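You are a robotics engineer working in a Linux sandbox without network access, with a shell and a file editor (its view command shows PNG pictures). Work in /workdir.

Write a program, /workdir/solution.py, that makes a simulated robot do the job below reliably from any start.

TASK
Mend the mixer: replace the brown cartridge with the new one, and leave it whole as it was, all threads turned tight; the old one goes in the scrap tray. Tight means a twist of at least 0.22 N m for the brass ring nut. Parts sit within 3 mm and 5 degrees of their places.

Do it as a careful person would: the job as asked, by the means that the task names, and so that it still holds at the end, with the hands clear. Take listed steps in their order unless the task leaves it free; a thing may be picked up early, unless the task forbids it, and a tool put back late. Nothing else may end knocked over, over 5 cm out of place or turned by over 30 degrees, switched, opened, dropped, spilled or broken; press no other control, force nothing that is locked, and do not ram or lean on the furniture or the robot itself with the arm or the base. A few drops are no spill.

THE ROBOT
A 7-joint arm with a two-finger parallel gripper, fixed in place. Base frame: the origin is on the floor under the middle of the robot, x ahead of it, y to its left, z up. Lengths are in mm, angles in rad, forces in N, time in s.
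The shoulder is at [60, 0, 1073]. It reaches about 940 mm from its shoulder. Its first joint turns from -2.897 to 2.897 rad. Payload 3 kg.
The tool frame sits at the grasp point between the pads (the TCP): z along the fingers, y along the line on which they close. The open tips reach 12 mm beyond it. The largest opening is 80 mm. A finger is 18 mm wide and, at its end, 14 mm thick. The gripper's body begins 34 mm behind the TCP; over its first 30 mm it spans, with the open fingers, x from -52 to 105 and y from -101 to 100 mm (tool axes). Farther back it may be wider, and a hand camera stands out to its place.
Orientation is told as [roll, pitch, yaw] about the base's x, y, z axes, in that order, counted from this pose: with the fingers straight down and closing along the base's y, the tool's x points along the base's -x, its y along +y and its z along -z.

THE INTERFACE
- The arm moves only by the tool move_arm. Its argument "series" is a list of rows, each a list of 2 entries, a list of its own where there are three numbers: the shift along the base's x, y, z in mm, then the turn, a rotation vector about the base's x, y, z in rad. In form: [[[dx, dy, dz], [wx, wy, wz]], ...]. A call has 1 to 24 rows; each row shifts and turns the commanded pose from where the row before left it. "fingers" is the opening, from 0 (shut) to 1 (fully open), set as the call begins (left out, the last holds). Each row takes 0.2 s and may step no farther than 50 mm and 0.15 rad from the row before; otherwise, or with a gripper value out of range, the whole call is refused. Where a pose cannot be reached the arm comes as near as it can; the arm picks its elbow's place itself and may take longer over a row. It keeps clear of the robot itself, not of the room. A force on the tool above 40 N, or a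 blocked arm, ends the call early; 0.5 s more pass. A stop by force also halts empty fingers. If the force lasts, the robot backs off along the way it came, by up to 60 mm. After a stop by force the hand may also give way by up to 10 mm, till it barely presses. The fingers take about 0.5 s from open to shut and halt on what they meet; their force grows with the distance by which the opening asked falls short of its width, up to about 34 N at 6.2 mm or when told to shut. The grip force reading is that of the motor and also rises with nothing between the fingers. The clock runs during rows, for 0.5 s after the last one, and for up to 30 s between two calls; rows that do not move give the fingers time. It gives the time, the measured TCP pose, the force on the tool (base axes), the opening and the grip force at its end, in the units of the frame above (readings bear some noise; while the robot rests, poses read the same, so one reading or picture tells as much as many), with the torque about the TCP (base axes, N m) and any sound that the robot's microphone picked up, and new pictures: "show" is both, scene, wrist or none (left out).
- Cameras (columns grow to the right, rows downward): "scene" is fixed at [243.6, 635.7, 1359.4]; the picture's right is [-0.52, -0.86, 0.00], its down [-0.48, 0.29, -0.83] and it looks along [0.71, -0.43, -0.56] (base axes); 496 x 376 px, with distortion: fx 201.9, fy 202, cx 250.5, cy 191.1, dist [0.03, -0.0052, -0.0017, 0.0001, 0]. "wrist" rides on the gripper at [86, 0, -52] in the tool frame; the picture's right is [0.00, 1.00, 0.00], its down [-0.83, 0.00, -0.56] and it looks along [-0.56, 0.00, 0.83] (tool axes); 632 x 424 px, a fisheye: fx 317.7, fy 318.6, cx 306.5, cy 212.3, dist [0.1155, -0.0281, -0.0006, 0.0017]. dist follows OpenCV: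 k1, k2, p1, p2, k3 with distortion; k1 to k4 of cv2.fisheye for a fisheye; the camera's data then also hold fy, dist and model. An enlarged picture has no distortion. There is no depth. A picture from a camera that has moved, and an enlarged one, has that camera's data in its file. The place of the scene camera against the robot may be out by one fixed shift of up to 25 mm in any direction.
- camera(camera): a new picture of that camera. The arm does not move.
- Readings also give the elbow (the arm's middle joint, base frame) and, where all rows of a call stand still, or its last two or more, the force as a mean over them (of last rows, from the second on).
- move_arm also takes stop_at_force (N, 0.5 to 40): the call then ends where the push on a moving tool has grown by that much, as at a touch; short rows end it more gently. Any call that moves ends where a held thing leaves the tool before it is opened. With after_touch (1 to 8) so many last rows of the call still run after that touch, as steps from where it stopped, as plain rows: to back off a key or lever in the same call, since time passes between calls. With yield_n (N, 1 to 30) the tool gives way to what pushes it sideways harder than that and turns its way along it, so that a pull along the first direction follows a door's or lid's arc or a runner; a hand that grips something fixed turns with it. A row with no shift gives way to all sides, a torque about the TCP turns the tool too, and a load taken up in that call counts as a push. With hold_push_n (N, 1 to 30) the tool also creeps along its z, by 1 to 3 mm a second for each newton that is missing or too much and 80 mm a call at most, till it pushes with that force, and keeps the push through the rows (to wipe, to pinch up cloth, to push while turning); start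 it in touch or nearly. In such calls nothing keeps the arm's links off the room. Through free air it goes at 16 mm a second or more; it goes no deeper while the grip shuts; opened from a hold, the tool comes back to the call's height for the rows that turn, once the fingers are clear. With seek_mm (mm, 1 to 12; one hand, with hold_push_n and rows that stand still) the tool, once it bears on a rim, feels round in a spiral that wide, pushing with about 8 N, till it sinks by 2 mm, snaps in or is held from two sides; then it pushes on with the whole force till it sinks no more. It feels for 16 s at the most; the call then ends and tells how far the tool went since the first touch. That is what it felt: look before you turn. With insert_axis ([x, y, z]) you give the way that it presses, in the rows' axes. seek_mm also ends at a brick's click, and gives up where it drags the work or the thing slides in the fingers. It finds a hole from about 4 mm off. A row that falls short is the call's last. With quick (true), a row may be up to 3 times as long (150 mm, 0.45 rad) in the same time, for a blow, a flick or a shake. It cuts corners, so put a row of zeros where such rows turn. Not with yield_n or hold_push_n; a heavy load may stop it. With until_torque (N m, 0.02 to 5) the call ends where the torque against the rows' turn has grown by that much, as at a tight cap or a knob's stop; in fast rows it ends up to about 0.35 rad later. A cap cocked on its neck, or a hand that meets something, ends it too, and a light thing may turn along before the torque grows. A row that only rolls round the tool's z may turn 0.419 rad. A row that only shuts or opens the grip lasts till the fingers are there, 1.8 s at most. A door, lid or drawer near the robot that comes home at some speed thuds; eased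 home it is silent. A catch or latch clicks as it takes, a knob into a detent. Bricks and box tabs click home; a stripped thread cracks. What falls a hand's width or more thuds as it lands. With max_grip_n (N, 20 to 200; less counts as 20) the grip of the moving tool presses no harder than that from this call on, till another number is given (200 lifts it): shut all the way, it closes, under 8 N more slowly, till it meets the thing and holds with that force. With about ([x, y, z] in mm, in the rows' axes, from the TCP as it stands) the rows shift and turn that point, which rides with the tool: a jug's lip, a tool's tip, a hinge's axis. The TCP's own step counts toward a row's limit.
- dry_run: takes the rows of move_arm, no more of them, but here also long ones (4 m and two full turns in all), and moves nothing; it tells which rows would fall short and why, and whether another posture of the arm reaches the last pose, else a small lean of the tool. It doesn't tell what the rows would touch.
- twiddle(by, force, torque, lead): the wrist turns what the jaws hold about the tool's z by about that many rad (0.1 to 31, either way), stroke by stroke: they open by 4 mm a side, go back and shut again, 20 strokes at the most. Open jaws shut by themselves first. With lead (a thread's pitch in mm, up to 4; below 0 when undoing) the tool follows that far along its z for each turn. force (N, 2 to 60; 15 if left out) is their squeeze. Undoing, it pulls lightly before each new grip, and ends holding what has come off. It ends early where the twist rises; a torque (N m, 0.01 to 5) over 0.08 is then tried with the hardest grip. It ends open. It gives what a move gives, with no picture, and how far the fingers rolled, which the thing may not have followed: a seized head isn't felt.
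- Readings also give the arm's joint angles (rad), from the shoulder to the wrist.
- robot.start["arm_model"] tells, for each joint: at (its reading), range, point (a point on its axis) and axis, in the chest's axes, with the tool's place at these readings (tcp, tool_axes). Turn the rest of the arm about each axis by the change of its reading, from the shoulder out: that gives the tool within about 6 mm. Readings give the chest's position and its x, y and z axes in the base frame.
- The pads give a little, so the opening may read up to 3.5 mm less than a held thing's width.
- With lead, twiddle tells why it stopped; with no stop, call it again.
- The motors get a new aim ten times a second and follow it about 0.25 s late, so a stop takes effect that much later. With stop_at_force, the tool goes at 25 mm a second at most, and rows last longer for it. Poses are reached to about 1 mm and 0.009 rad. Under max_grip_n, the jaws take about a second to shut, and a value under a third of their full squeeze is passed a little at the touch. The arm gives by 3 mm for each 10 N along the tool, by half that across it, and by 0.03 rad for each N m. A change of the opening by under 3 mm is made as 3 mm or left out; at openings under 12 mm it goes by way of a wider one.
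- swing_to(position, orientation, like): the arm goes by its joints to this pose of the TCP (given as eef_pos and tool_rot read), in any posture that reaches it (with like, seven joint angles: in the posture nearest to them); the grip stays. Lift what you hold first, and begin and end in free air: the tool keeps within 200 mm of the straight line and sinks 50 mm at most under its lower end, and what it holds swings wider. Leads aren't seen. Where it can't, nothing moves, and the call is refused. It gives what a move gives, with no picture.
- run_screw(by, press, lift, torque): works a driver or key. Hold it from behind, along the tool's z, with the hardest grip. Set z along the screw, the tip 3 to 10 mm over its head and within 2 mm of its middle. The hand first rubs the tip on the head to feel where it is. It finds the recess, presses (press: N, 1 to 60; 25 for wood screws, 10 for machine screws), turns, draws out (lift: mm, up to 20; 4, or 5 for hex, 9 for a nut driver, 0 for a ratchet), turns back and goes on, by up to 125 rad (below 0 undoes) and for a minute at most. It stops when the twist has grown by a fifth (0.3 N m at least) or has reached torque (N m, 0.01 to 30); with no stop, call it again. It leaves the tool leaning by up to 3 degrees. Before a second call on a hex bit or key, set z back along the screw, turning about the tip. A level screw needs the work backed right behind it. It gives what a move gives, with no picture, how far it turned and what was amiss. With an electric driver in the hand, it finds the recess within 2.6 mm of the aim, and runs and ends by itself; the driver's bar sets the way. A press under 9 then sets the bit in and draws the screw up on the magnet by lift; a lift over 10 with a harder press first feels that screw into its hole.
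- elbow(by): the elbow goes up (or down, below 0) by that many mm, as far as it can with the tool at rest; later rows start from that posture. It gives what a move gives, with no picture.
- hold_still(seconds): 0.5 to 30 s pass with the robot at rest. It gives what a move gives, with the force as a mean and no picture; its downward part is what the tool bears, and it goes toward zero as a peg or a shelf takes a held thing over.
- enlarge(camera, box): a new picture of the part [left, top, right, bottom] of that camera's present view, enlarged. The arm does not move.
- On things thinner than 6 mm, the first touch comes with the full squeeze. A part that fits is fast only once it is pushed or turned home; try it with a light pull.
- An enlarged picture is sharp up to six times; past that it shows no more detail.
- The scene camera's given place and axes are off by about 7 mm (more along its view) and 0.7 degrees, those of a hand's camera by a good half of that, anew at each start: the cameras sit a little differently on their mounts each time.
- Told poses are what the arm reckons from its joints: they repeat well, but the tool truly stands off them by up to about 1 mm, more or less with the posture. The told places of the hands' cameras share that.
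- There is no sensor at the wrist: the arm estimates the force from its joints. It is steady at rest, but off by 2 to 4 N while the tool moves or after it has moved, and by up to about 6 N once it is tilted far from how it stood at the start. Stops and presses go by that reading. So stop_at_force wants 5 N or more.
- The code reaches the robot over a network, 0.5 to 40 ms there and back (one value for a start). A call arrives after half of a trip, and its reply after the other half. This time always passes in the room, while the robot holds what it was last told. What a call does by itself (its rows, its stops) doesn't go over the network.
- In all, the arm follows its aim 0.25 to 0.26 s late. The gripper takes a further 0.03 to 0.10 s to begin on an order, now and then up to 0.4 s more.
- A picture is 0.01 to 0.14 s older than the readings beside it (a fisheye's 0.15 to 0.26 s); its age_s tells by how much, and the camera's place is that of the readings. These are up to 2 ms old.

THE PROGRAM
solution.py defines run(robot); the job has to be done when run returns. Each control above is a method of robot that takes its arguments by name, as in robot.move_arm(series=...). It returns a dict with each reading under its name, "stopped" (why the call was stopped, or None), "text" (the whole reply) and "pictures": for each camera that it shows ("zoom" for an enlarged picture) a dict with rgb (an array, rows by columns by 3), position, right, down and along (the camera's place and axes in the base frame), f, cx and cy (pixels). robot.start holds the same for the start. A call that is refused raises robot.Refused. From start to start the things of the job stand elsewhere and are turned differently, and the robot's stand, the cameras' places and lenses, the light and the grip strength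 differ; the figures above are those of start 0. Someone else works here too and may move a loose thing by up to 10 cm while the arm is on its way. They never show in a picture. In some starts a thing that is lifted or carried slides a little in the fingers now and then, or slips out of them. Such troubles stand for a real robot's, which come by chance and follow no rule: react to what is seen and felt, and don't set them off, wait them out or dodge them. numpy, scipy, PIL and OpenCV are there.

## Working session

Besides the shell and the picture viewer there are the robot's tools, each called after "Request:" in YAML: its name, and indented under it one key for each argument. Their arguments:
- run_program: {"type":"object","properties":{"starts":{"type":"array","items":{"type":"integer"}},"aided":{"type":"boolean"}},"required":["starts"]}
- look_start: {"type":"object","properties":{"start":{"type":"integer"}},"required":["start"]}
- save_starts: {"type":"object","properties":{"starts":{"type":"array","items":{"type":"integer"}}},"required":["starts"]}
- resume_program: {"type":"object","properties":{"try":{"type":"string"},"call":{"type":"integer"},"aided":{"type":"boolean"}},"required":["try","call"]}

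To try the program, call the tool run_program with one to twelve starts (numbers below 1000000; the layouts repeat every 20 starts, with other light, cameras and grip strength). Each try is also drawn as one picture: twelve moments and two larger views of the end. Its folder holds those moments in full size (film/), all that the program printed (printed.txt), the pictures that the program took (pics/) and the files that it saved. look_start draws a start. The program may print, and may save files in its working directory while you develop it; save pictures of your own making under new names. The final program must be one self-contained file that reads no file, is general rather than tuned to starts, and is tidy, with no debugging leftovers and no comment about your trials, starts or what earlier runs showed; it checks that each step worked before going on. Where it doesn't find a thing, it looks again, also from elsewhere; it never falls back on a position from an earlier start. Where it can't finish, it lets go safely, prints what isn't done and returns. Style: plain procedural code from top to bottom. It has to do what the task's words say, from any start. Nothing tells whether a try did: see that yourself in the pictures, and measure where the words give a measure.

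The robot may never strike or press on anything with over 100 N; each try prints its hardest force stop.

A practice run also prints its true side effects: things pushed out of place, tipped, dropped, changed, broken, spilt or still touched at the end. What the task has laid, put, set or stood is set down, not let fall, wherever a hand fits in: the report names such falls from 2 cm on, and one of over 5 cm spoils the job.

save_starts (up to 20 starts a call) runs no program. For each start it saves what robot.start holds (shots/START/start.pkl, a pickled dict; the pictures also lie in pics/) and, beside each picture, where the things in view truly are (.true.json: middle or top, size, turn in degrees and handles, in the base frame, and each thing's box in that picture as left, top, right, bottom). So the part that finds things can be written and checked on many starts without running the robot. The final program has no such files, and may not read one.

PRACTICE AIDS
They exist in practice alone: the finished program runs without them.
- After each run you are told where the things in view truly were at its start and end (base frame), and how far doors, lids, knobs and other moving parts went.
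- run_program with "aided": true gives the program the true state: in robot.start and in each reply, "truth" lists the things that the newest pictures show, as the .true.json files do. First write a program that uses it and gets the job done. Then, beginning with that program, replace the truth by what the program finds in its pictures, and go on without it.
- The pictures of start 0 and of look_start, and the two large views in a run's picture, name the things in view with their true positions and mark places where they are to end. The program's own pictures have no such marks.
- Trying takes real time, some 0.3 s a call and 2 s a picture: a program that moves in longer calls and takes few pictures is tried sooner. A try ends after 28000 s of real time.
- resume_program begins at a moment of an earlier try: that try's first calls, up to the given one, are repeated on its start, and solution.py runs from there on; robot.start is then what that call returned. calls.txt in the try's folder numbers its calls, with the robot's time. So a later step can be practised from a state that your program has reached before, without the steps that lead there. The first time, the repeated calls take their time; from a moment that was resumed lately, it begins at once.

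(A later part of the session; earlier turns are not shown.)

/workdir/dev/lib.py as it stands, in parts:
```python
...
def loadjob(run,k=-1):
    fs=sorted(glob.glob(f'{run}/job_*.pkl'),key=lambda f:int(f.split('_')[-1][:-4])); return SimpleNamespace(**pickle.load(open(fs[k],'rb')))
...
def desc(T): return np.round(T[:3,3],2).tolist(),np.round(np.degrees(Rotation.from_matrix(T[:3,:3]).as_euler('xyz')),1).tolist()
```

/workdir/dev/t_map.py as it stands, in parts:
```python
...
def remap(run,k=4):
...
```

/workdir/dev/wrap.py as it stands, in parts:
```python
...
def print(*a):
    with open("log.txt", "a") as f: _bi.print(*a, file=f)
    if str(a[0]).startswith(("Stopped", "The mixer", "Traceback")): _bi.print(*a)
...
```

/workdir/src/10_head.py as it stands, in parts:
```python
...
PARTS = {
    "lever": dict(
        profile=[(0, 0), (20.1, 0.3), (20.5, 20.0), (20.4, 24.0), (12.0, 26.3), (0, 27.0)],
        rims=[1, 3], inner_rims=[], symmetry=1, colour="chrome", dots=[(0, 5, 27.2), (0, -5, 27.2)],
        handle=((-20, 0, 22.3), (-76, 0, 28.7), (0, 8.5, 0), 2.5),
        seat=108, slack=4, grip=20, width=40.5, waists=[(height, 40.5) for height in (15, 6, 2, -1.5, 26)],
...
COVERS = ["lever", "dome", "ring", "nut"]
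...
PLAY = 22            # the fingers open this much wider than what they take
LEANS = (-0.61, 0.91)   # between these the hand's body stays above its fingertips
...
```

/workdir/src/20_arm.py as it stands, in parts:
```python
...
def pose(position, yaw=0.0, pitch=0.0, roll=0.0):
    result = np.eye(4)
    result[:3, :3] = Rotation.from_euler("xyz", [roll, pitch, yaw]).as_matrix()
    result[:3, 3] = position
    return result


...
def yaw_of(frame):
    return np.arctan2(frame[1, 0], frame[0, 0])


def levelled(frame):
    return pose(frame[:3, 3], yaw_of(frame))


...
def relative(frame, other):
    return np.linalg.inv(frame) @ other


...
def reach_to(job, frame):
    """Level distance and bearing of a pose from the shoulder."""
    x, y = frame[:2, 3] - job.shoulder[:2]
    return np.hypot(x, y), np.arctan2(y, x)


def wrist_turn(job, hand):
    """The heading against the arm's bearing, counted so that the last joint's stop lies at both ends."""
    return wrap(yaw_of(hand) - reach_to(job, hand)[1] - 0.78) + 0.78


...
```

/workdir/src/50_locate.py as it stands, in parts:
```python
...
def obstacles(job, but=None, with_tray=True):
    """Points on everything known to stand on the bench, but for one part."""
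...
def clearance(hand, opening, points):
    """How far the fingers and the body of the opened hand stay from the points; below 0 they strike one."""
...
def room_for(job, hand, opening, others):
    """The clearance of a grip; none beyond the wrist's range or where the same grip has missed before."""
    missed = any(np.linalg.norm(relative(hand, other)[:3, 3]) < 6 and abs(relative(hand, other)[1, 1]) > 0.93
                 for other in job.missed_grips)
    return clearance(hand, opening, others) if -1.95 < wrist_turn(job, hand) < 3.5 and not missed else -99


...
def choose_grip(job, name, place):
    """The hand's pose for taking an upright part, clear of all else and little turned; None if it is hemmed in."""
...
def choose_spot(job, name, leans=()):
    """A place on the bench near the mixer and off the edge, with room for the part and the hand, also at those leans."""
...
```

```bash
cd /workdir && cat dev/t_plan.py dev/t_grips.py dev/t_map.py dev/lib.py dev/wrap.py dev/build.sh; cat dev/hs.sh; ls runs/030_start48 runs/029_start47 | head -60
```

```text
exec(open("/workdir/dev/t_map.py").read().rsplit("\nif __name__",1)[0])
job=loadjob('runs/027_start44',-1); job.missed_grips=[]
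can_reach=lambda *a: True
def tst(name,xy,fall=None,yaw=0):
    keep=job.places[name]; floor=job.mixer@pose([*xy,7*(abs(xy[0])<45 and abs(xy[1])<60)],yaw)
    job.places[name]=floor@resting(PARTS[name],*fall) if fall else floor
    t=time.time(); g=choose_grip(job,name,job.places[name]) if not fall else None
    c=choose_leaning_grip(job,name) if g is None else None
    d=None
    if g is None and c is None:
        d=first_in_reach(job,free_pushes(job,name)) or 'NONE'
    f=lambda h: np.r_[relative(job.mixer,h)[:3,3],np.degrees(Rotation.from_matrix(relative(job.mixer,h)[:3,:3]).as_euler('xyz')[1:])].round().astype(int).tolist()
    print(name,xy,fall and round(fall[0],1),yaw,'grip' if g is not None else '',('lean',f(c[0]),c[1],round(float(righting_lean(PARTS[name],relative(c[0],job.places[name]))[1]),2)) if c else '',d if d is None or d=='NONE' else ('push',f(d[0]),(job.mixer[:3,:3].T@d[1][:3,0]).round(1)),round(time.time()-t,1),flush=True)
    job.places[name]=keep
for n in ('lever','dome','ring'): job.places[n]=job.mixer@pose([-50,400+60*len(n),0])
tst('ring',(-110,-27),ON_ITS_SIDE); tst('ring',(-40,-34)); tst('ring',(-56,-22))
for xy in ((-71,49),(-60,10),(-95,0),(-70,32),(-130,0),(0,45),(0,78),(63,0)): tst('ring',xy)
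for xy in ((-70,40),(0,50),(0,86),(70,0)): tst('nut',xy); tst('nut',xy,UPSIDE_DOWN)
for xy in ((-75,42),(0,53),(72,0)): tst('dome',xy); tst('dome',xy,ON_ITS_SIDE)
for fall in PARTS['lever']['falls']: tst('lever',(0,250),fall)
tst('lever',(-70,40)); tst('lever',(0,50),None,-1.5)
job.places['new cartridge']=job.mixer@pose([-50,700,0]); job.places['nut']=job.places['ring']
for y in (0,0.7): tst('old cartridge',(-73,31),None,y); tst('old cartridge',(0,43),None,y)
for y in (0,1.57,3.14): tst('old cartridge',(-75,50),ON_ITS_SIDE,y); tst('old cartridge',(0,85),ON_ITS_SIDE,y)
exec(open('/workdir/dev/lib.py').read())
import re
def upgrade(job):
    if hasattr(job,'strangers'):
        pts=job.strangers[:len(job.strangers)//3][::2]-[0,0,10]
        job.leaflet=np.vstack([pts+job.mixer[:3,:3]@[LEAFLET_SLOPE,0,1]*h for h in range(10,270,25)])
    job.missed_grips=[]; job.pushes=[]; u=getattr(job,'under_leaflet',None); job.under_leaflet=np.zeros((1,2)) if u is None else u if u.shape[1]==2 else map_points(job,0)[u,:2]; return job
if __name__=='__main__':
  for run in sorted(glob.glob('runs/02[23]_*')):
    job=upgrade(loadjob(run,4)); out=[]
    L=open(run+'/log.txt').read(); m=re.search(r'find_key\(.*-> <\[.*\] \[.*, (.*)\]>',L)
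    for name in COVERS+['new cartridge']:
        place=job.places[name]
        if name=='new cartridge' and m: place=pose(place[:3,3],yaw_of(job.mixer)+np.radians(float(m.group(1))))
        h=choose_grip(job,name,place)
        out.append(None if h is None else (round(clearance(h,PARTS[name]['width']+PLAY,obstacles(job,name))),round(np.degrees(yaw_of(relative(job.mixer,h))))))
    t=time.time(); s=choose_spot(job,'nut',LEANS)
    print(run[5:],out,'lean spot',relative(job.mixer,s)[:2,3].round(),round(reach_to(job,s)[0]),round(time.time()-t,1))
exec(open('/workdir/dev/t_grips.py').read().split("if __name__")[0])
def remap(run,k=4):
    job=upgrade(loadjob(run,k))
    ps=[p for p in (loadp(run,i) for i in ids(run)[:22]) if p.get('model')=='fisheye' and p['mixer'] is not None][:3]
    it=iter(ps); G=globals(); keep={n:G[n] for n in ('lookout','locate')}; old=dict(job.places); first=loadjob(run,0).places
    job.reading=dict(job.reading,opening=80); job.places=dict(first); job.leaflet=np.empty((0,3))
    G['lookout']=lambda *a: next(it)
    def loc(job,n): job.places[n]=first[n]
    G['locate']=loc
    map_bench(job); G.update(keep); job.places=old; return job
if __name__=='__main__':
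  ims=[]
  for run in sorted(sum((glob.glob(a) for a in sys.argv[1:]),[])):
    job=remap(run)
    im=np.dstack([job.table*60+job.bare*100]*3).astype(np.uint8)
    P=map_points(job,0); d=np.hypot(P[...,0]-job.shoulder[0],P[...,1]-job.shoulder[1])
    for r in (330,650,750): im[abs(d-r)<2.5]=(255,100,0)
    o=transform(np.linalg.inv(job.mixer),obstacles(job))
    for x,y,z in o:
        i,j=int((y+640)/4),int((x+400)/4)
        if 0<=i<im.shape[0] and 0<=j<im.shape[1] and z<140: im[i,j]=(0,int(255-z*1.5),255)
    for l in open(run+'/log.txt'):
        if l.startswith('END') and 'leaflet' in l:
            t=eval(l[4:]); T=relative(job.mixer,pose(t['centre'],np.radians(t['yaw'])))
            q=transform(T,[(a*210,b*96.5,0) for a,b in ((-1,-1),(1,-1),(1,1),(-1,1))])
            cv2.polylines(im,[np.round(np.c_[(q[:,0]+400)/4,(q[:,1]+640)/4]).astype(np.int32)],True,(0,255,0))
    im=np.ascontiguousarray(im.transpose(1,0,2)[::-1,::-1]); cv2.putText(im,run[-2:],(2,14),0,.5,(0,255,0),1); ims.append(im)
  mont(ims,4,'/tmp/m.png')
import pickle,glob,time,sys,os
src=''.join(open(f).read() for f in sorted(glob.glob('/workdir/src/*.py'))); exec(src)
def loadp(run,i):
    p=pickle.load(open(f'{run}/p{i:03d}.pkl','rb')); p['rgb']=np.ascontiguousarray(cv2.imread(f'{run}/p{i:03d}.png')[::-1,::-1,::-1]); return p
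def ids(run): return sorted(int(os.path.basename(f)[1:-4]) for f in glob.glob(f'{run}/p[0-9]*.pkl'))
def loadjob(run,k=-1):
    fs=sorted(glob.glob(f'{run}/job_*.pkl'),key=lambda f:int(f.split('_')[-1][:-4])); return SimpleNamespace(**pickle.load(open(fs[k],'rb')))
def draw(p,part,T,scale=1.0,label='',col=(0,255,0)):
    im=cv2.resize(p['rgb'],None,fx=scale,fy=scale,interpolation=cv2.INTER_CUBIC if scale>=1 else cv2.INTER_AREA).copy()
    if part is not None:
        e=visible_edges(part,relative(T,p['frame'])[:3,3])[0][::2]
        for q in project(p,transform(T,e))[0]: cv2.circle(im,tuple(np.round(((q+.5)*scale-.5)*8).astype(int)),5,col,-1,cv2.LINE_AA,3)
    im=np.ascontiguousarray(im[::-1,::-1,::-1]); cv2.putText(im,label,(4,16),0,.5,(0,255,255),1); return im
def mont(ims,n,f='/workdir/pics/m.png'):
    h=max(i.shape[0] for i in ims); w=max(i.shape[1] for i in ims); M=np.zeros((h*((len(ims)+n-1)//n),w*n,3),np.uint8)
    for k,i in enumerate(ims): M[k//n*h:k//n*h+i.shape[0],k%n*w:k%n*w+i.shape[1]]=i
    cv2.imwrite(f,M)
def desc(T): return np.round(T[:3,3],2).tolist(),np.round(np.degrees(Rotation.from_matrix(T[:3,:3]).as_euler('xyz')),1).tolist()


# ================================================================ development logging
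import pickle as _pk, time as _tm, traceback as _tb
import builtins as _bi
_LOG = []
def print(*a):
    with open("log.txt", "a") as f: _bi.print(*a, file=f)
    if str(a[0]).startswith(("Stopped", "The mixer", "Traceback")): _bi.print(*a)
_D = dict(n=0, truth={}, job=None, fits=[], pics=0)
_NAMES = {"lever": "chrome lever", "dome": "chrome dome", "ring": "red limit ring", "nut": "brass ring nut",
          "old cartridge": "brown cartridge", "new cartridge": "cartridge"}
def _fmt(v):
    if isinstance(v, np.ndarray) and v.shape == (4, 4):
        job = _D["job"]
        T = v if job is None or job.mixer is None or np.linalg.norm(v[:3, 3]) < 200 else relative(job.mixer, v)
        return f"<{np.round(T[:3,3],1).tolist()} {np.round(np.degrees(Rotation.from_matrix(T[:3,:3]).as_euler('xyz')),1).tolist()}>"
    if isinstance(v, (tuple, list)): return "(" + ", ".join(_fmt(a) for a in v[:3]) + ")"
    if isinstance(v, np.ndarray): return str(np.round(v, 2).tolist()) if v.size < 8 else f"array{v.shape}"
    if isinstance(v, float): return f"{v:.2f}"
    if isinstance(v, (dict, SimpleNamespace)) or hasattr(v, "gi_frame"): return "."
    return str(v)
def _true(name):
    t = _D["truth"].get(_NAMES.get(name, name)); job = _D["job"]
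    if not t or job.mixer is None: return ""
    p = transform(np.linalg.inv(job.mixer), [*t["centre"][:2], t["foot_top_z"][0]])
    yaw = (t["yaw"] + 90 - np.degrees(yaw_of(job.mixer)) + 180) % 360 - 180
    back = {"lever": 28.3, "old cartridge": -1.5, "new cartridge": -1.5}.get(name, 0)
    p[:2] += back * np.array([np.cos(np.radians(yaw)), np.sin(np.radians(yaw))])
    return f" TRUE {np.round(p,1).tolist()} yaw {yaw:.0f} tilt {t['tilt']}"
class _Robot:
    def __init__(s, r): s.r = r; s.start = r.start; s.Refused = r.Refused
    def __getattr__(s, k):
        def f(**a):
            o = getattr(s.r, k)(**a); _D["n"] += 1
            if o.get("truth"): _D["truth"] = {t["name"]: t for t in o["truth"] if "centre" in t}
            if k == "dry_run" and "would fall short" in o: print("      dry", o["text"][:200].replace("\n", " | "))
            if k == "move_arm":
                extra = [l for l in o["text"].split("\n") if not l.startswith(("joints allow", "stopped in", "mean force", "stops so far")) and l.split(":")[0] not in ("time", "eef_pos", "tool_rot", "force", "torque", "opening", "gripper_force", "joint angles", "elbow", "chest position", "chest axes")]
                sh = np.sum([r[0] for r in a["series"]], 0); tu = np.sum([r[1] for r in a["series"]], 0)
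                if o["stopped"] and "as much as was asked" not in o["stopped"] and "torque" not in o["stopped"][:60]: print("  EVENT", _D["n"], o["stopped"][:70], _fmt(hand_pose(o)))
                print(f"      #{_D['n']} t{o['time']} d{np.round(sh,1).tolist()} w{tu[2]:.2f}", {x: round(y, 2) if isinstance(y, float) else y for x, y in a.items() if x != "series"} or "", _fmt(hand_pose(o)), "F", o["force"], "Tz", o["torque"][2], "o", o["opening"], o["gripper_force"], ("STOP " + o["stopped"][:90]) if o["stopped"] else "", extra or "")
            return o
        return f
def _trace(fn):
    f = globals()[fn]
    def g(*a, **k):
        if a and isinstance(a[0], SimpleNamespace): _D["job"] = a[0]
        names = [x for x in a if isinstance(x, str)]
        if fn in ("take_off", "put_on", "scrap", "survey"): print("=====", fn, *names)
        t = _tm.process_time(); r = f(*a, **k)
        print(f"  {fn}({', '.join(_fmt(x) for x in a[1:] if fn != 'first_in_reach')}) -> {_fmt(r)}" + (_true(names[0]) if names and fn in ("inspect", "locate", "pose_in_hand") else _true("new cartridge") if fn == "find_key" else ""), f"[#{_D['n']} cpu {_tm.process_time()-t:.1f}]")
        if fn == "pose_in_hand": print("      world", _fmt(hand_pose(a[0].reading) @ r))
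        if fn == "find_mixer":
            print("   mixer", np.round(a[0].mixer[:3, 3], 2), np.degrees(yaw_of(a[0].mixer)).round(2), "mount", _fmt(a[0].mount), _true("dome"))
        if fn in ("survey", "take_off", "put_on", "scrap"):
            _pk.dump({k: v for k, v in vars(a[0]).items() if k != "robot"}, open(f"job_{_D['n']}.pkl", "wb"))
        return r
    g.__name__ = fn; globals()[fn] = g
for _fn in "find_mixer measure_mixer map_bench tray_in find_tray part_candidates inspect search_for locate find_key pose_in_hand choose_grip choose_leaning_grip can_reach first_in_reach push_out set_right choose_spot choose_tray_spot grip pick_up set_down park unscrew_nut tighten_nut lower_into_place press_home install survey take_off scrap put_on give_up".split():
    if _fn in globals(): _trace(_fn)
_look, _fit, _share, _adjust, _run = look, fit_part, colour_share, adjust, run
def look(job, *a):
    p = _look(job, *a); p["id"] = _D["n"]
    cv2.imwrite(f"p{_D['n']:03d}.png", p["rgb"][::-1, ::-1, ::-1])
    _pk.dump(dict({k: v for k, v in p.items() if k != "rgb"}, truth=_D["truth"], mixer=job.mixer, wb=job.white_balance, opening=job.reading["opening"]), open(f"p{_D['n']:03d}.pkl", "wb"))
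    return p
def fit_part(picture, part, guess, search, spread):
    r = _fit(picture, part, guess, search, spread)
    name = [n for n, p in PARTS.items() if p["profile"][-1] == part["profile"][-1] and p["colour"] == part.get("colour", p["colour"])][-1]
    print(f"    fit p{picture['id']:03d} {name} {_fmt(r[0])} match {r[1]:.2f}")
    _D["fits"].append(dict(id=picture["id"], name=name, guess=guess, search=search.astype(np.float32) if len(search) < 20000 else None, spread=spread, place=r[0], match=r[1]))
    _pk.dump(_D["fits"], open("fits.pkl", "wb"))
    return r
def colour_share(*a):
    r = _share(*a); print(f"    share {r:.2f}"); return r
def adjust(s, m):
    r = _adjust(s, m); print("    adjust", len(s), np.round(r[0][:3, 3], 2), np.degrees(yaw_of(r[0])).round(2), _fmt(r[1]), round(r[2], 3)); return r
_give_up = give_up
def give_up(job):
    t = _tb.format_exc()
    if "RuntimeError" not in t.split("\n")[-2]: print(t)
    _give_up(job)
def run(robot):
    try: _run(_Robot(robot))
    except Exception: print(_tb.format_exc())
    try:
        o = robot.camera(camera="scene")
        for t in o.get("truth") or []: print("END", t)
    except Exception: pass
#!/bin/bash
cd /workdir; cat src/*.py > solution.py
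[ "$1" = final ] || cat dev/wrap.py >> solution.py
[ -n "$2" ] && cat $2 >> solution.py
python -c "import solution" && wc -l solution.py; rm -rf __pycache__
#!/bin/bash
# short log: events, locates, plans
dev/hl.sh $1 400 | awk '/EVENT|first_in_reach|push_out|locate|=====|dry|  grip.*False|set_down.*False|Stopped|Trace|Error/' | sed -E 's/([0-9])\.[0-9]+/\1/g; s/, / /g; s/^ +//' | cut -c1-${2:-130}
runs/029_start47:
calls.txt
film
film.png
fits.pkl
job_146.pkl
job_29.pkl
job_63.pkl
job_75.pkl
job_96.pkl
log.txt
p002.pkl
p002.png
p004.pkl
p004.png
p006.pkl
p006.png
p008.pkl
p008.png
p010.pkl
p010.png
p012.pkl
p012.png
p014.pkl
p014.png
p016.pkl
p016.png
p018.pkl
p018.png
p020.pkl
p020.png
p022.pkl
p022.png
p024.pkl
p024.png
p026.pkl
p026.png
p029.pkl
p029.png
p043.pkl
p043.png
p045.pkl
p045.png
p063.pkl
p063.png
p071.pkl
p071.png
p078.pkl
p078.png
p092.pkl
p092.png
p094.pkl
p094.png
p096.pkl
p096.png
p142.pkl
p142.png
p158.pkl
p158.png
p161.pkl
```

```bash
cd /workdir && export OMP_NUM_THREADS=1 && cat > dev/t_grips2.py <<'EOF'
exec(open("/workdir/dev/t_map.py").read().rsplit("\nif __name__",1)[0])
for run in sorted(sum((glob.glob(a) for a in sys.argv[1:]),[])):
  try:
    job=remap(run); out=[]
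    L=open(run+'/log.txt').read(); m=re.search(r'find_key\(.*-> <\[.*\] \[.*, (.*)\]>',L)
    # park anew
    first=loadjob(run,0).places; job.places=dict(first)
    for name in COVERS:
        job.places[name]=choose_spot(job,name)
    for name in ['new cartridge']+COVERS[::-1]:
        place=job.places[name]
        if name=='new cartridge' and m: place=pose(place[:3,3],yaw_of(job.mixer)+np.radians(float(m.group(1))))
        h=choose_grip(job,name,place)
        out.append((relative(job.mixer,place)[:2,3].round().astype(int).tolist(),None if h is None else (round(clearance(h,PARTS[name]['width']+PLAY,obstacles(job,name))),round(np.degrees(yaw_of(relative(job.mixer,h)))))))
    t=time.time()
    try: s=choose_spot(job,'nut',LEANS); s=(relative(job.mixer,s)[:2,3].round().tolist(),round(reach_to(job,s)[0]))
    except RuntimeError as e: s='NOROOM'
    print(run[5:],*out,'lean spot',s,round(time.time()-t,1),flush=True)
  except Exception as e: print(run,'ERR',repr(e))
EOF
(python dev/t_grips2.py 'runs/022*' 'runs/023_start2*' > /tmp/g1.txt 2>&1 &) ; python dev/t_grips2.py 'runs/023_start3*' > /tmp/g2.txt 2>&1; sleep 5; cat /tmp/g1.txt /tmp/g2.txt
```

```text
022_start20 ([-96, 107], (37, -37)) ([-16, 400], (18, 0)) ([16, 320], (15, 0)) ([-80, 304], (22, 0)) ([32, 224], (18, 0)) lean spot ([-80.0, 544.0], 718) 0.4
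022_start21 ([-131, 81], (23, 33)) ([-48, 384], (26, 0)) ([-64, 288], (16, 0)) ([-64, -288], (22, 0)) ([-16, 208], (18, 0)) lean spot ([-128.0, 496.0], 709) 0.3
022_start22 ([-91, 123], (23, 15)) ([112, -240], (17, 0)) ([0, 256], (20, 0)) ([16, -240], (22, 0)) ([96, -144], (18, 0)) lean spot ([-80.0, -432.0], 674) 1.4
022_start23 ([-107, 132], (63, -72)) ([96, 272], (20, 0)) ([-128, -144], (22, 0)) ([0, 272], (22, 0)) ([64, 176], (22, 0)) lean spot ([-64.0, 496.0], 650) 0.6
022_start24 ([-61, 213], (63, -88)) ([-96, 352], (26, 0)) ([-144, 144], (19, 0)) ([0, 352], (27, 0)) ([-16, -304], (28, 0)) lean spot ([-112.0, 544.0], 714) 0.6
022_start25 ([-44, 170], (55, -42)) ([0, 304], (21, 0)) ([-128, 144], (20, 0)) ([-128, -144], (22, 0)) ([-80, -256], (18, 0)) lean spot ([-64.0, 416.0], 693) 0.3
022_start26 ([27, 185], (60, -15)) ([0, 320], (20, 0)) ([-16, -288], (17, 0)) ([-80, 240], (16, 0)) ([-64, 144], (17, 0)) lean spot ([-32.0, 448.0], 720) 0.5
022_start27 ([-122, 82], (37, -31)) ([-80, 288], (38, 0)) ([-16, 224], (16, 0)) ([80, 224], (23, 0)) ([32, 144], (18, 0)) lean spot ([-64.0, 416.0], 607) 0.5
023_start28 ([-77, 109], (23, -101)) ([-128, -272], (26, 0)) ([-112, 304], (17, 0)) ([-16, 336], (16, 0)) ([0, 240], (17, 0)) lean spot ([-96.0, 544.0], 704) 0.4
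023_start29 ([-41, 232], (62, 24)) ([0, 464], (16, 0)) ([-128, 240], (16, 0)) ([-128, 144], (24, 0)) ([0, 368], (20, 0)) lean spot ([-128.0, 576.0], 599) 0.7
023_start30 ([-156, 275], (73, -2)) ([112, 288], (18, 0)) ([0, 240], (17, 0)) ([80, 192], (20, 0)) ([0, 144], (18, 0)) lean spot ([-64.0, 432.0], 577) 0.6
023_start31 ([-143, 123], (39, 12)) ([48, -304], (18, 0)) ([80, -224], (15, 0)) ([-16, 240], (17, 0)) ([32, 144], (18, 0)) lean spot ([-32.0, 480.0], 657) 1.4
023_start32 ([-44, 237], (83, 12)) ([96, 320], (20, 0)) ([-128, 144], (20, 0)) ([96, 208], (24, 0)) ([-64, -144], (20, 0)) lean spot ([-80.0, 464.0], 561) 0.5
023_start33 ([81, 255], (62, -3)) ([-80, 320], (20, 0)) ([-112, 208], (17, 0)) ([-16, 240], (16, 0)) ([0, 144], (17, 0)) lean spot ([-80.0, 464.0], 550) 0.7
023_start34 ([-118, -56], (7, 83)) ([80, 288], (17, 0)) ([-112, -192], (22, 0)) ([-16, 240], (16, 0)) ([0, 144], (17, 0)) lean spot ([-80.0, -416.0], 700) 1.1
023_start35 ([-108, -49], None) ([48, 240], (20, 0)) ([-48, 224], (16, 0)) ([96, 144], (18, 0)) ([0, 144], (18, 0)) lean spot ([48.0, 400.0], 644) 0.6
023_start36 ([-6, 172], (11, 47)) ([-32, 384], (18, 0)) ([0, 304], (15, 0)) ([-96, 144], (27, 0)) ([-80, 288], (17, 0)) lean spot ([-48.0, 528.0], 714) 0.4
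023_start37 ([34, 144], (48, -68)) ([48, 272], (16, 0)) ([-112, -144], (22, 0)) ([-48, 240], (16, 0)) ([-64, 144], (17, 0)) lean spot ([-80.0, 464.0], 612) 0.7
023_start38 ([-28, 156], (50, -43)) ([-80, -336], (21, 0)) ([-112, 144], (20, 0)) ([-112, -144], (29, 0)) ([0, 288], (20, 0)) lean spot ([-64.0, 528.0], 709) 0.6
023_start39 ([-67, 111], (43, -86)) ([-80, -240], (17, 0)) ([0, 240], (15, 0)) ([80, 144], (18, 0)) ([-64, -144], (20, 0)) lean spot ([96.0, 384.0], 623) 1.3
```

```bash
cd /workdir && export OMP_NUM_THREADS=1 && grep -E "find_key|choose_grip\(new|  grip\(new|set_right|push_out|choose_lean" runs/023_start35/log.txt runs/023_start34/log.txt | cut -c1-260; cat > /tmp/t.py <<'EOF'
exec(open("/workdir/dev/t_map.py").read().rsplit("\nif __name__",1)[0])
for run in ('runs/023_start35','runs/023_start34','runs/023_start36'):
    job=remap(run)
    L=open(run+'/log.txt').read(); m=re.search(r'find_key\(.*-> <\[.*\] \[.*, (.*)\]>',L)
    first=loadjob(run,0).places; job.places=dict(first)
    for name in COVERS: job.places[name]=choose_spot(job,name)
    name='new cartridge'; job.places['old cartridge']=job.tray[0]
    place=pose(job.places[name][:3,3],yaw_of(job.mixer)+np.radians(float(m.group(1))))
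    print(run, desc(relative(job.mixer,place)))
    others=obstacles(job,name)
    for t in (0,-1,1,2):
        h=levelled(place)@pose([0,0,60],t*np.pi/2)
        print(t, round(wrist_turn(job,h),2), [round(clearance(h,o,others),1) for o in (32,21,16)], round(room_for(job,h,32,others),1))
EOF
python /tmp/t.py
```

```text
runs/023_start35/log.txt:  find_key(<[-108.2, -48.9, 0.0] [0.0, 0.0, -0.0]>) -> <[-108.3, -48.7, 0.0] [0.0, 0.0, 99.0]> TRUE [-109.1, -50.1, 0.6] yaw 98 tilt 0 [#146 cpu 3.8]
runs/023_start35/log.txt:  choose_grip(new cartridge, <[-108.3, -48.7, 0.0] [0.0, 0.0, 99.0]>) -> <[-108.3, -48.7, 60.0] [0.0, 0.0, 99.0]> [#146 cpu 0.0]
runs/023_start35/log.txt:  grip(new cartridge, <[-108.3, -48.7, 60.0] [0.0, 0.0, 99.0]>) -> False [#150 cpu 0.0]
runs/023_start35/log.txt:  find_key(<[-109.0, -130.6, 0.0] [0.0, 0.0, -0.0]>) -> <[-108.8, -130.2, 0.0] [0.0, 0.0, 96.7]> TRUE [-109.3, -132.1, 0.6] yaw 97 tilt 0 [#166 cpu 3.4]
runs/023_start35/log.txt:  choose_grip(new cartridge, <[-108.8, -130.2, 0.0] [0.0, 0.0, 96.7]>) -> <[-108.8, -130.2, 60.0] [0.0, 0.0, 96.7]> [#166 cpu 0.0]
runs/023_start35/log.txt:  grip(new cartridge, <[-108.8, -130.2, 60.0] [0.0, 0.0, 96.7]>) -> True [#170 cpu 0.0]
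runs/023_start34/log.txt:  find_key(<[-118.2, -56.1, 0.0] [0.0, 0.0, -0.0]>) -> <[-118.0, -56.3, 0.0] [0.0, 0.0, 173.0]> TRUE [-117.7, -57.2, 0.2] yaw 172 tilt 0 [#148 cpu 3.8]
runs/023_start34/log.txt:  choose_grip(new cartridge, <[-118.0, -56.3, 0.0] [0.0, 0.0, 173.0]>) -> <[-118.0, -56.3, 60.0] [0.0, 0.0, 83.0]> [#148 cpu 0.0]
runs/023_start34/log.txt:  grip(new cartridge, <[-118.0, -56.3, 60.0] [0.0, 0.0, 83.0]>) -> True [#152 cpu 0.0]
runs/023_start35 ([-108.41, -48.88, 0.0], [0.0, 0.0, 99.0])
0 2.28 [np.float64(10.0), np.float64(10.0), np.float64(10.0)] 10.0
-1 0.71 [np.float64(2.4), np.float64(4.2), np.float64(6.1)] 2.4
1 3.85 [np.float64(2.4), np.float64(4.2), np.float64(6.1)] -99
2 -0.86 [np.float64(10.0), np.float64(10.0), np.float64(10.0)] 10.0
runs/023_start34 ([-117.86, -56.11, 0.0], [0.0, 0.0, 173.0])
0 3.54 [np.float64(6.7), np.float64(10.0), np.float64(10.0)] -99
-1 1.97 [np.float64(10.3), np.float64(10.3), np.float64(10.3)] 10.3
1 -1.17 [np.float64(10.0), np.float64(10.0), np.float64(10.0)] 10.0
2 0.4 [np.float64(6.7), np.float64(11.9), np.float64(14.3)] 6.7
runs/023_start36 ([-5.55, 171.95, 0.0], [0.0, 0.0, 137.4])
0 2.45 [np.float64(12.4), np.float64(12.4), np.float64(12.4)] 12.4
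-1 0.88 [np.float64(12.0), np.float64(12.0), np.float64(12.0)] 12.0
1 -2.27 [np.float64(51.8), np.float64(51.8), np.float64(51.8)] -99
2 -0.69 [np.float64(45.2), np.float64(49.1), np.float64(50.5)] 45.2
```

```bash
cd /workdir && export OMP_NUM_THREADS=1 && sed -i "s/job=loadjob('runs\/027_start44',-1); job.missed_grips=\[\]/job=upgrade(loadjob('runs\/027_start44',-1))/" dev/t_plan.py && timeout 550 python dev/t_plan.py
```

```text
ring (-110, -27) 1.6 0   ('push', [-130, 3, 18, -34, 0], array([ 0.4, -0.9,  0. ])) 2.7
ring (-40, -34) None 0   NONE 16.1
ring (-56, -22) None 0   NONE 16.0
ring (-71, 49) None 0  ('lean', [-71, 49, 17, 52, 135], 32.7, 0.0) None 1.7
ring (-60, 10) None 0   NONE 15.9
ring (-95, 0) None 0   NONE 14.9
ring (-70, 32) None 0   ('push', [-55, 67, 18, -34, -68], array([-0.7, -0.7,  0. ])) 9.0
ring (-130, 0) None 0  ('lean', [-130, 0, 17, -26, -6], 32.7, 0.0) None 1.8
ring (0, 45) None 0  ('lean', [0, 45, 24, 52, 90], 32.7, 0.0) None 1.8
ring (0, 78) None 0  ('lean', [0, 78, 16, -9, -90], 32.7, 0.0) None 1.7
ring (63, 0) None 0   NONE 18.2
nut (-70, 40) None 0  ('lean', [-70, 40, 23, -35, -79], 47.3, 0.0) None 3.6
nut (-70, 40) 3.1 0   ('push', [-20, 47, 22, 52, 90], array([-1.,  0.,  0.])) 7.4
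nut (0, 50) None 0  ('lean', [0, 50, 30, -35, -73], 47.3, 0.0) None 3.4
nut (0, 50) 3.1 0  ('lean', [0, 50, 24, -35, -84], 47.3, 1.62) None 3.4
nut (0, 86) None 0 grip  None 0.1
nut (0, 86) 3.1 0  ('lean', [0, 86, 17, -35, -73], 47.3, 1.62) None 3.4
nut (70, 0) None 0   NONE 19.8
nut (70, 0) 3.1 0   NONE 18.8
dome (-75, 42) None 0  ('lean', [-75, 42, 25, -26, -73], 51.3, 0.0) None 3.3
dome (-75, 42) 1.6 0   ('push', [-28, 38, 50, -34, -90], array([-0.9,  0.4,  0. ])) 3.6
dome (0, 53) None 0  ('lean', [0, 53, 32, -35, -79], 51.3, 0.0) None 3.2
dome (0, 53) 1.6 0  ('lean', [0, 52, 34, 52, 90], 51.3, 1.57) None 0.1
dome (72, 0) None 0   NONE 20.2
dome (72, 0) 1.6 0   NONE 17.7
lever (0, 250) 3.1 0  ('lean', [1, 250, 28, -35, 90], 40.5, 1.62) None 0.1
lever (0, 250) 1.5 0  ('lean', [0, 261, 20, -18, 90], 40.5, 0.29) None 0.1
lever (0, 250) -1.5 0  ('lean', [0, 239, 20, -18, -90], 40.5, 0.29) None 0.1
lever (0, 250) 0 0  ('lean', [-1, 250, 21, 0, 6], 40.5, 0.0) None 0.8
lever (-70, 40) None 0   ('push', [-28, 38, 35, 52, 90], array([-0.9,  0.4,  0. ])) 6.8
lever (0, 50) None -1.5   ('push', [-42, 48, 43, -34, -45], array([0.9, 0.4, 0. ])) 12.9
old cartridge (-73, 31) None 0 grip  None 0.0
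old cartridge (0, 43) None 0 grip  None 0.0
old cartridge (-73, 31) None 0.7  ('lean', [-73, 31, 72, 0, -84], 12, 0.0) None 2.7
old cartridge (0, 43) None 0.7  ('lean', [0, 43, 79, 0, -73], 12, 0.0) None 2.7
old cartridge (-75, 50) 1.6 0   ('push', [-47, 42, 38, -17, -23], array([-0.7,  0.7,  0. ])) 3.5
old cartridge (0, 85) 1.6 0  ('lean', [0, 85, 18, 0, -90], 35.5, 1.57) None 0.1
old cartridge (-75, 50) 1.6 1.57   ('push', [-33, 33, 38, -34, -90], array([-0.9,  0.4,  0. ])) 1.6
old cartridge (0, 85) 1.6 1.57   ('push', [3, 59, 38, -17, -90], array([-0.4,  0.9,  0. ])) 2.6
old cartridge (-75, 50) 1.6 3.14  ('lean', [-75, 98, 18, -35, -90], 12, 0.05) None 0.1
old cartridge (0, 85) 1.6 3.14  ('lean', [0, 85, 18, -35, -90], 35.5, 0.05) None 0.1
```

```bash
cd /workdir && cp -r src dev/keep/src_031 && dev/build.sh dev && cat dev/slips.py dev/hl.sh
```

```text
1388 solution.py
import sys,glob,re
for f in sorted(sum((glob.glob(a+'/log.txt') for a in sys.argv[1:]),[])):
    L=open(f).read().split('\n'); step=''; out=[]
    for i,l in enumerate(L):
        if l.startswith('====='): step=l[6:]
        if 'EVENT' in l:
            t=next((re.search(r'TRUE.*tilt \d+',m).group(0) for m in L[i:] if 'TRUE' in m and 'inspect' in m),'?')
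            out.append(f"   {step} #{l.split()[1]} {'slip' if 'left the tool' in l else l[24:70]} at {l[l.index('<')+1:l.index(']')+1]} {t}")
    T='\n'.join(L); end=[l for l in L if l.startswith(('Stopped','The mixer','Traceback'))]
    print(f.split('/')[1],'OK' if end and end[0].startswith('The') else end and end[0][:70],'| searches',T.count('search_for('),'looks in hand',T.count('pose_in_hand('),'grips',T.count(' grip('))
    for o in out: print(o)
#!/bin/bash
# high-level log without the routine lines
grep -v "^      #\|^    fit\|^    share\|^    adjust\|^      world\|^END\|pose_in_hand\|tray_in\|find_tray\|part_candidates\|can_reach.*True" $1/log.txt | sed 's/ cpu [0-9.]*\]/]/; s/\.0\b//g' | cut -c1-${2:-200}
```

Request:
run_program:
  starts: [55,56,57,58,59,60,61,62,63,64,65,66]
  aided: true

```text
start 55: the program ran to its end; ended at 657 s after 368 calls; force stops 0; side effects: none; picture: runs/031_start55/film.png
truly, at the start (base frame, mm): cartridge middle [348.0, 468.0, 774.0], turned 98.0 degrees; chrome dome middle [300.0, 577.0, 830.0], turned 0.0 degrees; chrome lever middle [300.0, 549.0, 864.0], turned 0.0 degrees; scrap tray top [476.0, 584.0, 744.0], turned -9.0 degrees
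truly, at the end (base frame, mm): chrome dome middle [300.0, 577.0, 830.0], turned 88.0 degrees; chrome lever middle [300.0, 549.0, 864.0], turned -1.0 degrees; brown cartridge middle [477.0, 587.0, 778.0], turned -36.0 degrees; scrap tray top [476.0, 584.0, 744.0], turned -9.0 degrees; scrap tray middle [476.0, 584.0, 753.0], turned -9.0 degrees; tap leaflet middle [317.0, 909.0, 873.0], turned 7.0 degrees
The mixer is mended and the old cartridge is in the scrap tray.

start 56: the program ran to its end; ended at 739 s after 395 calls; force stops 0; side effects: none; picture: runs/031_start56/film.png
truly, at the start (base frame, mm): cartridge middle [564.0, 455.0, 774.0], turned 92.0 degrees; chrome dome middle [691.0, 337.0, 830.0], turned -45.0 degrees; chrome lever middle [671.0, 318.0, 864.0], turned -45.0 degrees; scrap tray top [801.0, 202.0, 744.0], turned -35.0 degrees
truly, at the end (base frame, mm): chrome dome middle [691.0, 337.0, 830.0], turned -45.0 degrees; chrome lever middle [671.0, 318.0, 864.0], turned -45.0 degrees; brown cartridge middle [801.0, 202.0, 778.0], turned -75.0 degrees; scrap tray top [801.0, 202.0, 744.0], turned -35.0 degrees; tap leaflet middle [908.0, 453.0, 873.0], turned -31.0 degrees; scrap tray middle [801.0, 202.0, 753.0], turned -35.0 degrees
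The mixer is mended and the old cartridge is in the scrap tray.

start 57: the program ran to its end; ended at 606 s after 327 calls; force stops 0; side effects: none; picture: runs/031_start57/film.png
truly, at the start (base frame, mm): cartridge middle [578.0, 429.0, 774.0], turned -22.0 degrees; chrome dome middle [655.0, 302.0, 830.0], turned -45.0 degrees; chrome lever middle [636.0, 282.0, 864.0], turned -45.0 degrees; scrap tray top [804.0, 159.0, 744.0], turned -58.0 degrees
truly, at the end (base frame, mm): chrome dome middle [655.0, 302.0, 830.0], turned -45.0 degrees; chrome lever middle [636.0, 282.0, 864.0], turned -45.0 degrees; brown cartridge middle [803.0, 157.0, 778.0], turned -78.0 degrees; scrap tray top [804.0, 159.0, 744.0], turned -58.0 degrees; tap leaflet middle [889.0, 350.0, 873.0], turned -49.0 degrees; scrap tray middle [804.0, 159.0, 753.0], turned -58.0 degrees
The mixer is mended and the old cartridge is in the scrap tray.

start 58: the program ran to its end; ended at 798 s after 444 calls; force stops 1, the hardest at 41 N; side effects: none; picture: runs/031_start58/film.png
truly, at the start (base frame, mm): cartridge middle [454.0, 462.0, 774.0], turned -179.0 degrees; chrome dome middle [585.0, 373.0, 830.0], turned -45.0 degrees; chrome lever middle [565.0, 353.0, 864.0], turned -45.0 degrees; scrap tray top [749.0, 236.0, 744.0], turned -62.0 degrees
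truly, at the end (base frame, mm): chrome dome middle [585.0, 373.0, 830.0], turned -44.0 degrees; chrome lever middle [565.0, 353.0, 864.0], turned -45.0 degrees; brown cartridge middle [750.0, 236.0, 778.0], turned -71.0 degrees; scrap tray top [749.0, 236.0, 744.0], turned -62.0 degrees; scrap tray middle [749.0, 236.0, 753.0], turned -62.0 degrees; tap leaflet middle [747.0, 605.0, 873.0], turned -53.0 degrees
The mixer is mended and the old cartridge is in the scrap tray.

start 59: the program ran to its end; ended at 639 s after 365 calls; force stops 0; side effects: none; picture: runs/031_start59/film.png
truly, at the start (base frame, mm): cartridge middle [387.0, 262.0, 774.0], turned 140.0 degrees; chrome dome middle [514.0, 231.0, 830.0], turned -45.0 degrees; chrome lever middle [494.0, 211.0, 864.0], turned -45.0 degrees; scrap tray top [691.0, 144.0, 744.0], turned -51.0 degrees
truly, at the end (base frame, mm): chrome dome middle [514.0, 231.0, 830.0], turned -45.0 degrees; chrome lever middle [494.0, 212.0, 864.0], turned -46.0 degrees; brown cartridge middle [690.0, 144.0, 778.0], turned -77.0 degrees; scrap tray top [691.0, 144.0, 744.0], turned -51.0 degrees; scrap tray middle [691.0, 144.0, 753.0], turned -51.0 degrees; tap leaflet middle [726.0, 458.0, 873.0], turned -61.0 degrees
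The mixer is mended and the old cartridge is in the scrap tray.

start 60: the program ran to its end; ended at 662 s after 382 calls; force stops 0; side effects: none; picture: runs/031_start60/film.png
truly, at the start (base frame, mm): cartridge middle [513.0, 381.0, 774.0], turned -85.0 degrees; chrome dome middle [655.0, 373.0, 830.0], turned -45.0 degrees; chrome lever middle [636.0, 353.0, 864.0], turned -45.0 degrees; scrap tray top [664.0, 218.0, 744.0], turned -16.0 degrees
truly, at the end (base frame, mm): chrome dome middle [655.0, 373.0, 830.0], turned -44.0 degrees; chrome lever middle [636.0, 353.0, 864.0], turned -45.0 degrees; brown cartridge middle [665.0, 218.0, 778.0], turned -70.0 degrees; scrap tray top [664.0, 218.0, 744.0], turned -16.0 degrees; scrap tray middle [664.0, 218.0, 753.0], turned -16.0 degrees; tap leaflet middle [718.0, 630.0, 873.0], turned -43.0 degrees
The mixer is mended and the old cartridge is in the scrap tray.

start 61: the program ran to its end; ended at 1585 s after 769 calls; force stops 0; side effects: none; picture: runs/031_start61/film.png
truly, at the start (base frame, mm): cartridge middle [436.0, 407.0, 774.0], turned -101.0 degrees; chrome dome middle [585.0, 443.0, 830.0], turned -45.0 degrees; chrome lever middle [565.0, 424.0, 864.0], turned -45.0 degrees; scrap tray top [609.0, 277.0, 744.0], turned -11.0 degrees
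truly, at the end (base frame, mm): chrome dome middle [585.0, 443.0, 830.0], turned -45.0 degrees; chrome lever middle [565.0, 423.0, 864.0], turned -45.0 degrees; brown cartridge middle [610.0, 277.0, 778.0], turned -63.0 degrees; scrap tray top [609.0, 277.0, 744.0], turned -11.0 degrees; tap leaflet middle [663.0, 634.0, 873.0], turned -32.0 degrees; scrap tray middle [609.0, 277.0, 753.0], turned -11.0 degrees
The mixer is mended and the old cartridge is in the scrap tray.

start 62: the program ran to its end; ended at 615 s after 327 calls; force stops 0; side effects: none; picture: runs/031_start62/film.png
truly, at the start (base frame, mm): cartridge middle [326.0, 290.0, 774.0], turned 60.0 degrees; chrome dome middle [479.0, 267.0, 830.0], turned -45.0 degrees; chrome lever middle [459.0, 247.0, 864.0], turned -45.0 degrees; scrap tray top [503.0, 86.0, 744.0], turned -53.0 degrees; tap leaflet middle [637.0, 426.0, 873.0], turned -24.0 degrees
truly, at the end (base frame, mm): chrome dome middle [479.0, 267.0, 830.0], turned -45.0 degrees; chrome lever middle [459.0, 247.0, 864.0], turned -45.0 degrees; brown cartridge middle [505.0, 85.0, 778.0], turned -79.0 degrees; scrap tray top [503.0, 85.0, 744.0], turned -53.0 degrees; tap leaflet middle [637.0, 426.0, 873.0], turned -24.0 degrees; scrap tray middle [503.0, 85.0, 753.0], turned -53.0 degrees
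The mixer is mended and the old cartridge is in the scrap tray.

start 63: the program ran to its end; ended at 610 s after 317 calls; force stops 0; side effects: none; picture: runs/031_start63/film.png
truly, at the start (base frame, mm): cartridge middle [379.0, 354.0, 774.0], turned 153.0 degrees; chrome dome middle [549.0, 338.0, 830.0], turned -45.0 degrees; chrome lever middle [530.0, 318.0, 864.0], turned -45.0 degrees; scrap tray top [701.0, 146.0, 744.0], turned -63.0 degrees
truly, at the end (base frame, mm): chrome dome middle [549.0, 338.0, 830.0], turned -45.0 degrees; chrome lever middle [529.0, 318.0, 864.0], turned -45.0 degrees; brown cartridge middle [702.0, 146.0, 778.0], turned -77.0 degrees; scrap tray top [701.0, 146.0, 744.0], turned -63.0 degrees; tap leaflet middle [759.0, 475.0, 873.0], turned -41.0 degrees; scrap tray middle [701.0, 146.0, 753.0], turned -63.0 degrees
The mixer is mended and the old cartridge is in the scrap tray.

start 64: the program ran to its end; ended at 646 s after 358 calls; force stops 0; side effects: none; picture: runs/031_start64/film.png
truly, at the start (base frame, mm): cartridge middle [355.0, 514.0, 774.0], turned 137.0 degrees; chrome dome middle [549.0, 408.0, 830.0], turned -45.0 degrees; chrome lever middle [530.0, 388.0, 864.0], turned -45.0 degrees; scrap tray top [592.0, 220.0, 744.0], turned -59.0 degrees
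truly, at the end (base frame, mm): chrome dome middle [549.0, 408.0, 830.0], turned -46.0 degrees; chrome lever middle [530.0, 388.0, 864.0], turned -45.0 degrees; brown cartridge middle [593.0, 221.0, 778.0], turned -68.0 degrees; scrap tray top [592.0, 220.0, 744.0], turned -59.0 degrees; tap leaflet middle [763.0, 459.0, 873.0], turned -54.0 degrees; scrap tray middle [592.0, 220.0, 753.0], turned -59.0 degrees
The mixer is mended and the old cartridge is in the scrap tray.

start 65: the program ran to its end; ended at 632 s after 345 calls; force stops 0; side effects: none; picture: runs/031_start65/film.png
truly, at the start (base frame, mm): cartridge middle [470.0, 498.0, 774.0], turned -85.0 degrees; chrome dome middle [620.0, 408.0, 830.0], turned -45.0 degrees; chrome lever middle [600.0, 388.0, 864.0], turned -45.0 degrees; scrap tray top [755.0, 311.0, 744.0], turned -75.0 degrees
truly, at the end (base frame, mm): chrome dome middle [620.0, 408.0, 831.0], turned -45.0 degrees; chrome lever middle [600.0, 388.0, 864.0], turned -45.0 degrees; brown cartridge middle [758.0, 310.0, 778.0], turned -66.0 degrees; scrap tray top [755.0, 311.0, 744.0], turned -75.0 degrees; scrap tray middle [755.0, 311.0, 753.0], turned -75.0 degrees; tap leaflet middle [737.0, 621.0, 873.0], turned -43.0 degrees
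The mixer is mended and the old cartridge is in the scrap tray.

start 66: the program ran to its end; ended at 621 s after 345 calls; force stops 0; side effects: none; picture: runs/031_start66/film.png
truly, at the start (base frame, mm): cartridge middle [437.0, 560.0, 774.0], turned 28.0 degrees; chrome dome middle [549.0, 408.0, 830.0], turned -45.0 degrees; chrome lever middle [530.0, 388.0, 864.0], turned -45.0 degrees; scrap tray top [619.0, 257.0, 744.0], turned -24.0 degrees
truly, at the end (base frame, mm): chrome dome middle [549.0, 408.0, 830.0], turned -45.0 degrees; chrome lever middle [530.0, 388.0, 864.0], turned -45.0 degrees; brown cartridge middle [621.0, 258.0, 778.0], turned -65.0 degrees; scrap tray top [619.0, 257.0, 744.0], turned -24.0 degrees; scrap tray middle [619.0, 257.0, 753.0], turned -24.0 degrees; tap leaflet middle [698.0, 608.0, 873.0], turned -52.0 degrees
The mixer is mended and the old cartridge is in the scrap tray.
```

```bash
cd /workdir && python dev/slips.py 'runs/031*' | cut -c1-190
```

```text
031_start55 OK | searches 1 looks in hand 10 grips 11
   put_on dome #309 slip at [41.0, 62.3, 164.4] TRUE [79.4, 106.8, -0.1] yaw -2 tilt 0
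031_start56 OK | searches 1 looks in hand 9 grips 13
   take_off nut #113 slip at [-13.6, 154.4, 164.5] TRUE [-45.4, 410.4, -0.0] yaw -162 tilt 180
   take_off nut #130 slip at [-60.8, 411.4, 162.1] TRUE [-63.1, 425.3, -0.0] yaw -155 tilt 180
031_start57 OK | searches 0 looks in hand 10 grips 10
031_start58 OK | searches 1 looks in hand 12 grips 14
   take_off ring #65 slip at [-112.2, 143.8, 30.6] TRUE [-119.5, 144.2, -0.0] yaw -1 tilt 0
   put_on new cartridge #187 ow 2: the force on the tool passed its limit a at [0.3, 0.0, 118.0] TRUE [-0.4, 0.2, 58.0] yaw 0 tilt 1
   put_on nut #206 slip at [-79.7, -337.6, 93.8] TRUE [-87.4, -278.6, -0.0] yaw -123 tilt 180
   put_on nut #225 slip at [-104.0, -277.0, 99.6] TRUE [-103.7, -280.8, -0.0] yaw -121 tilt 180
031_start59 OK | searches 0 looks in hand 11 grips 10
031_start60 OK | searches 1 looks in hand 9 grips 11
   take_off ring #63 slip at [8.4, 187.9, 165.4] TRUE [7.8, 145.7, 0.2] yaw 0 tilt 0
   put_on nut #188 slip at [17.0, 319.2, 132.8] TRUE [18.9, 315.4, 0.2] yaw -42 tilt 0
031_start61 OK | searches 8 looks in hand 10 grips 26
   put_on lever #555 slip at [-43.6, 191.8, 166.3] TRUE [-24.3, 213.6, -5.3] yaw 134 tilt 177
031_start62 OK | searches 0 looks in hand 10 grips 10
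031_start63 OK | searches 0 looks in hand 10 grips 10
031_start64 OK | searches 0 looks in hand 11 grips 10
031_start65 OK | searches 0 looks in hand 11 grips 10
031_start66 OK | searches 0 looks in hand 10 grips 10
```

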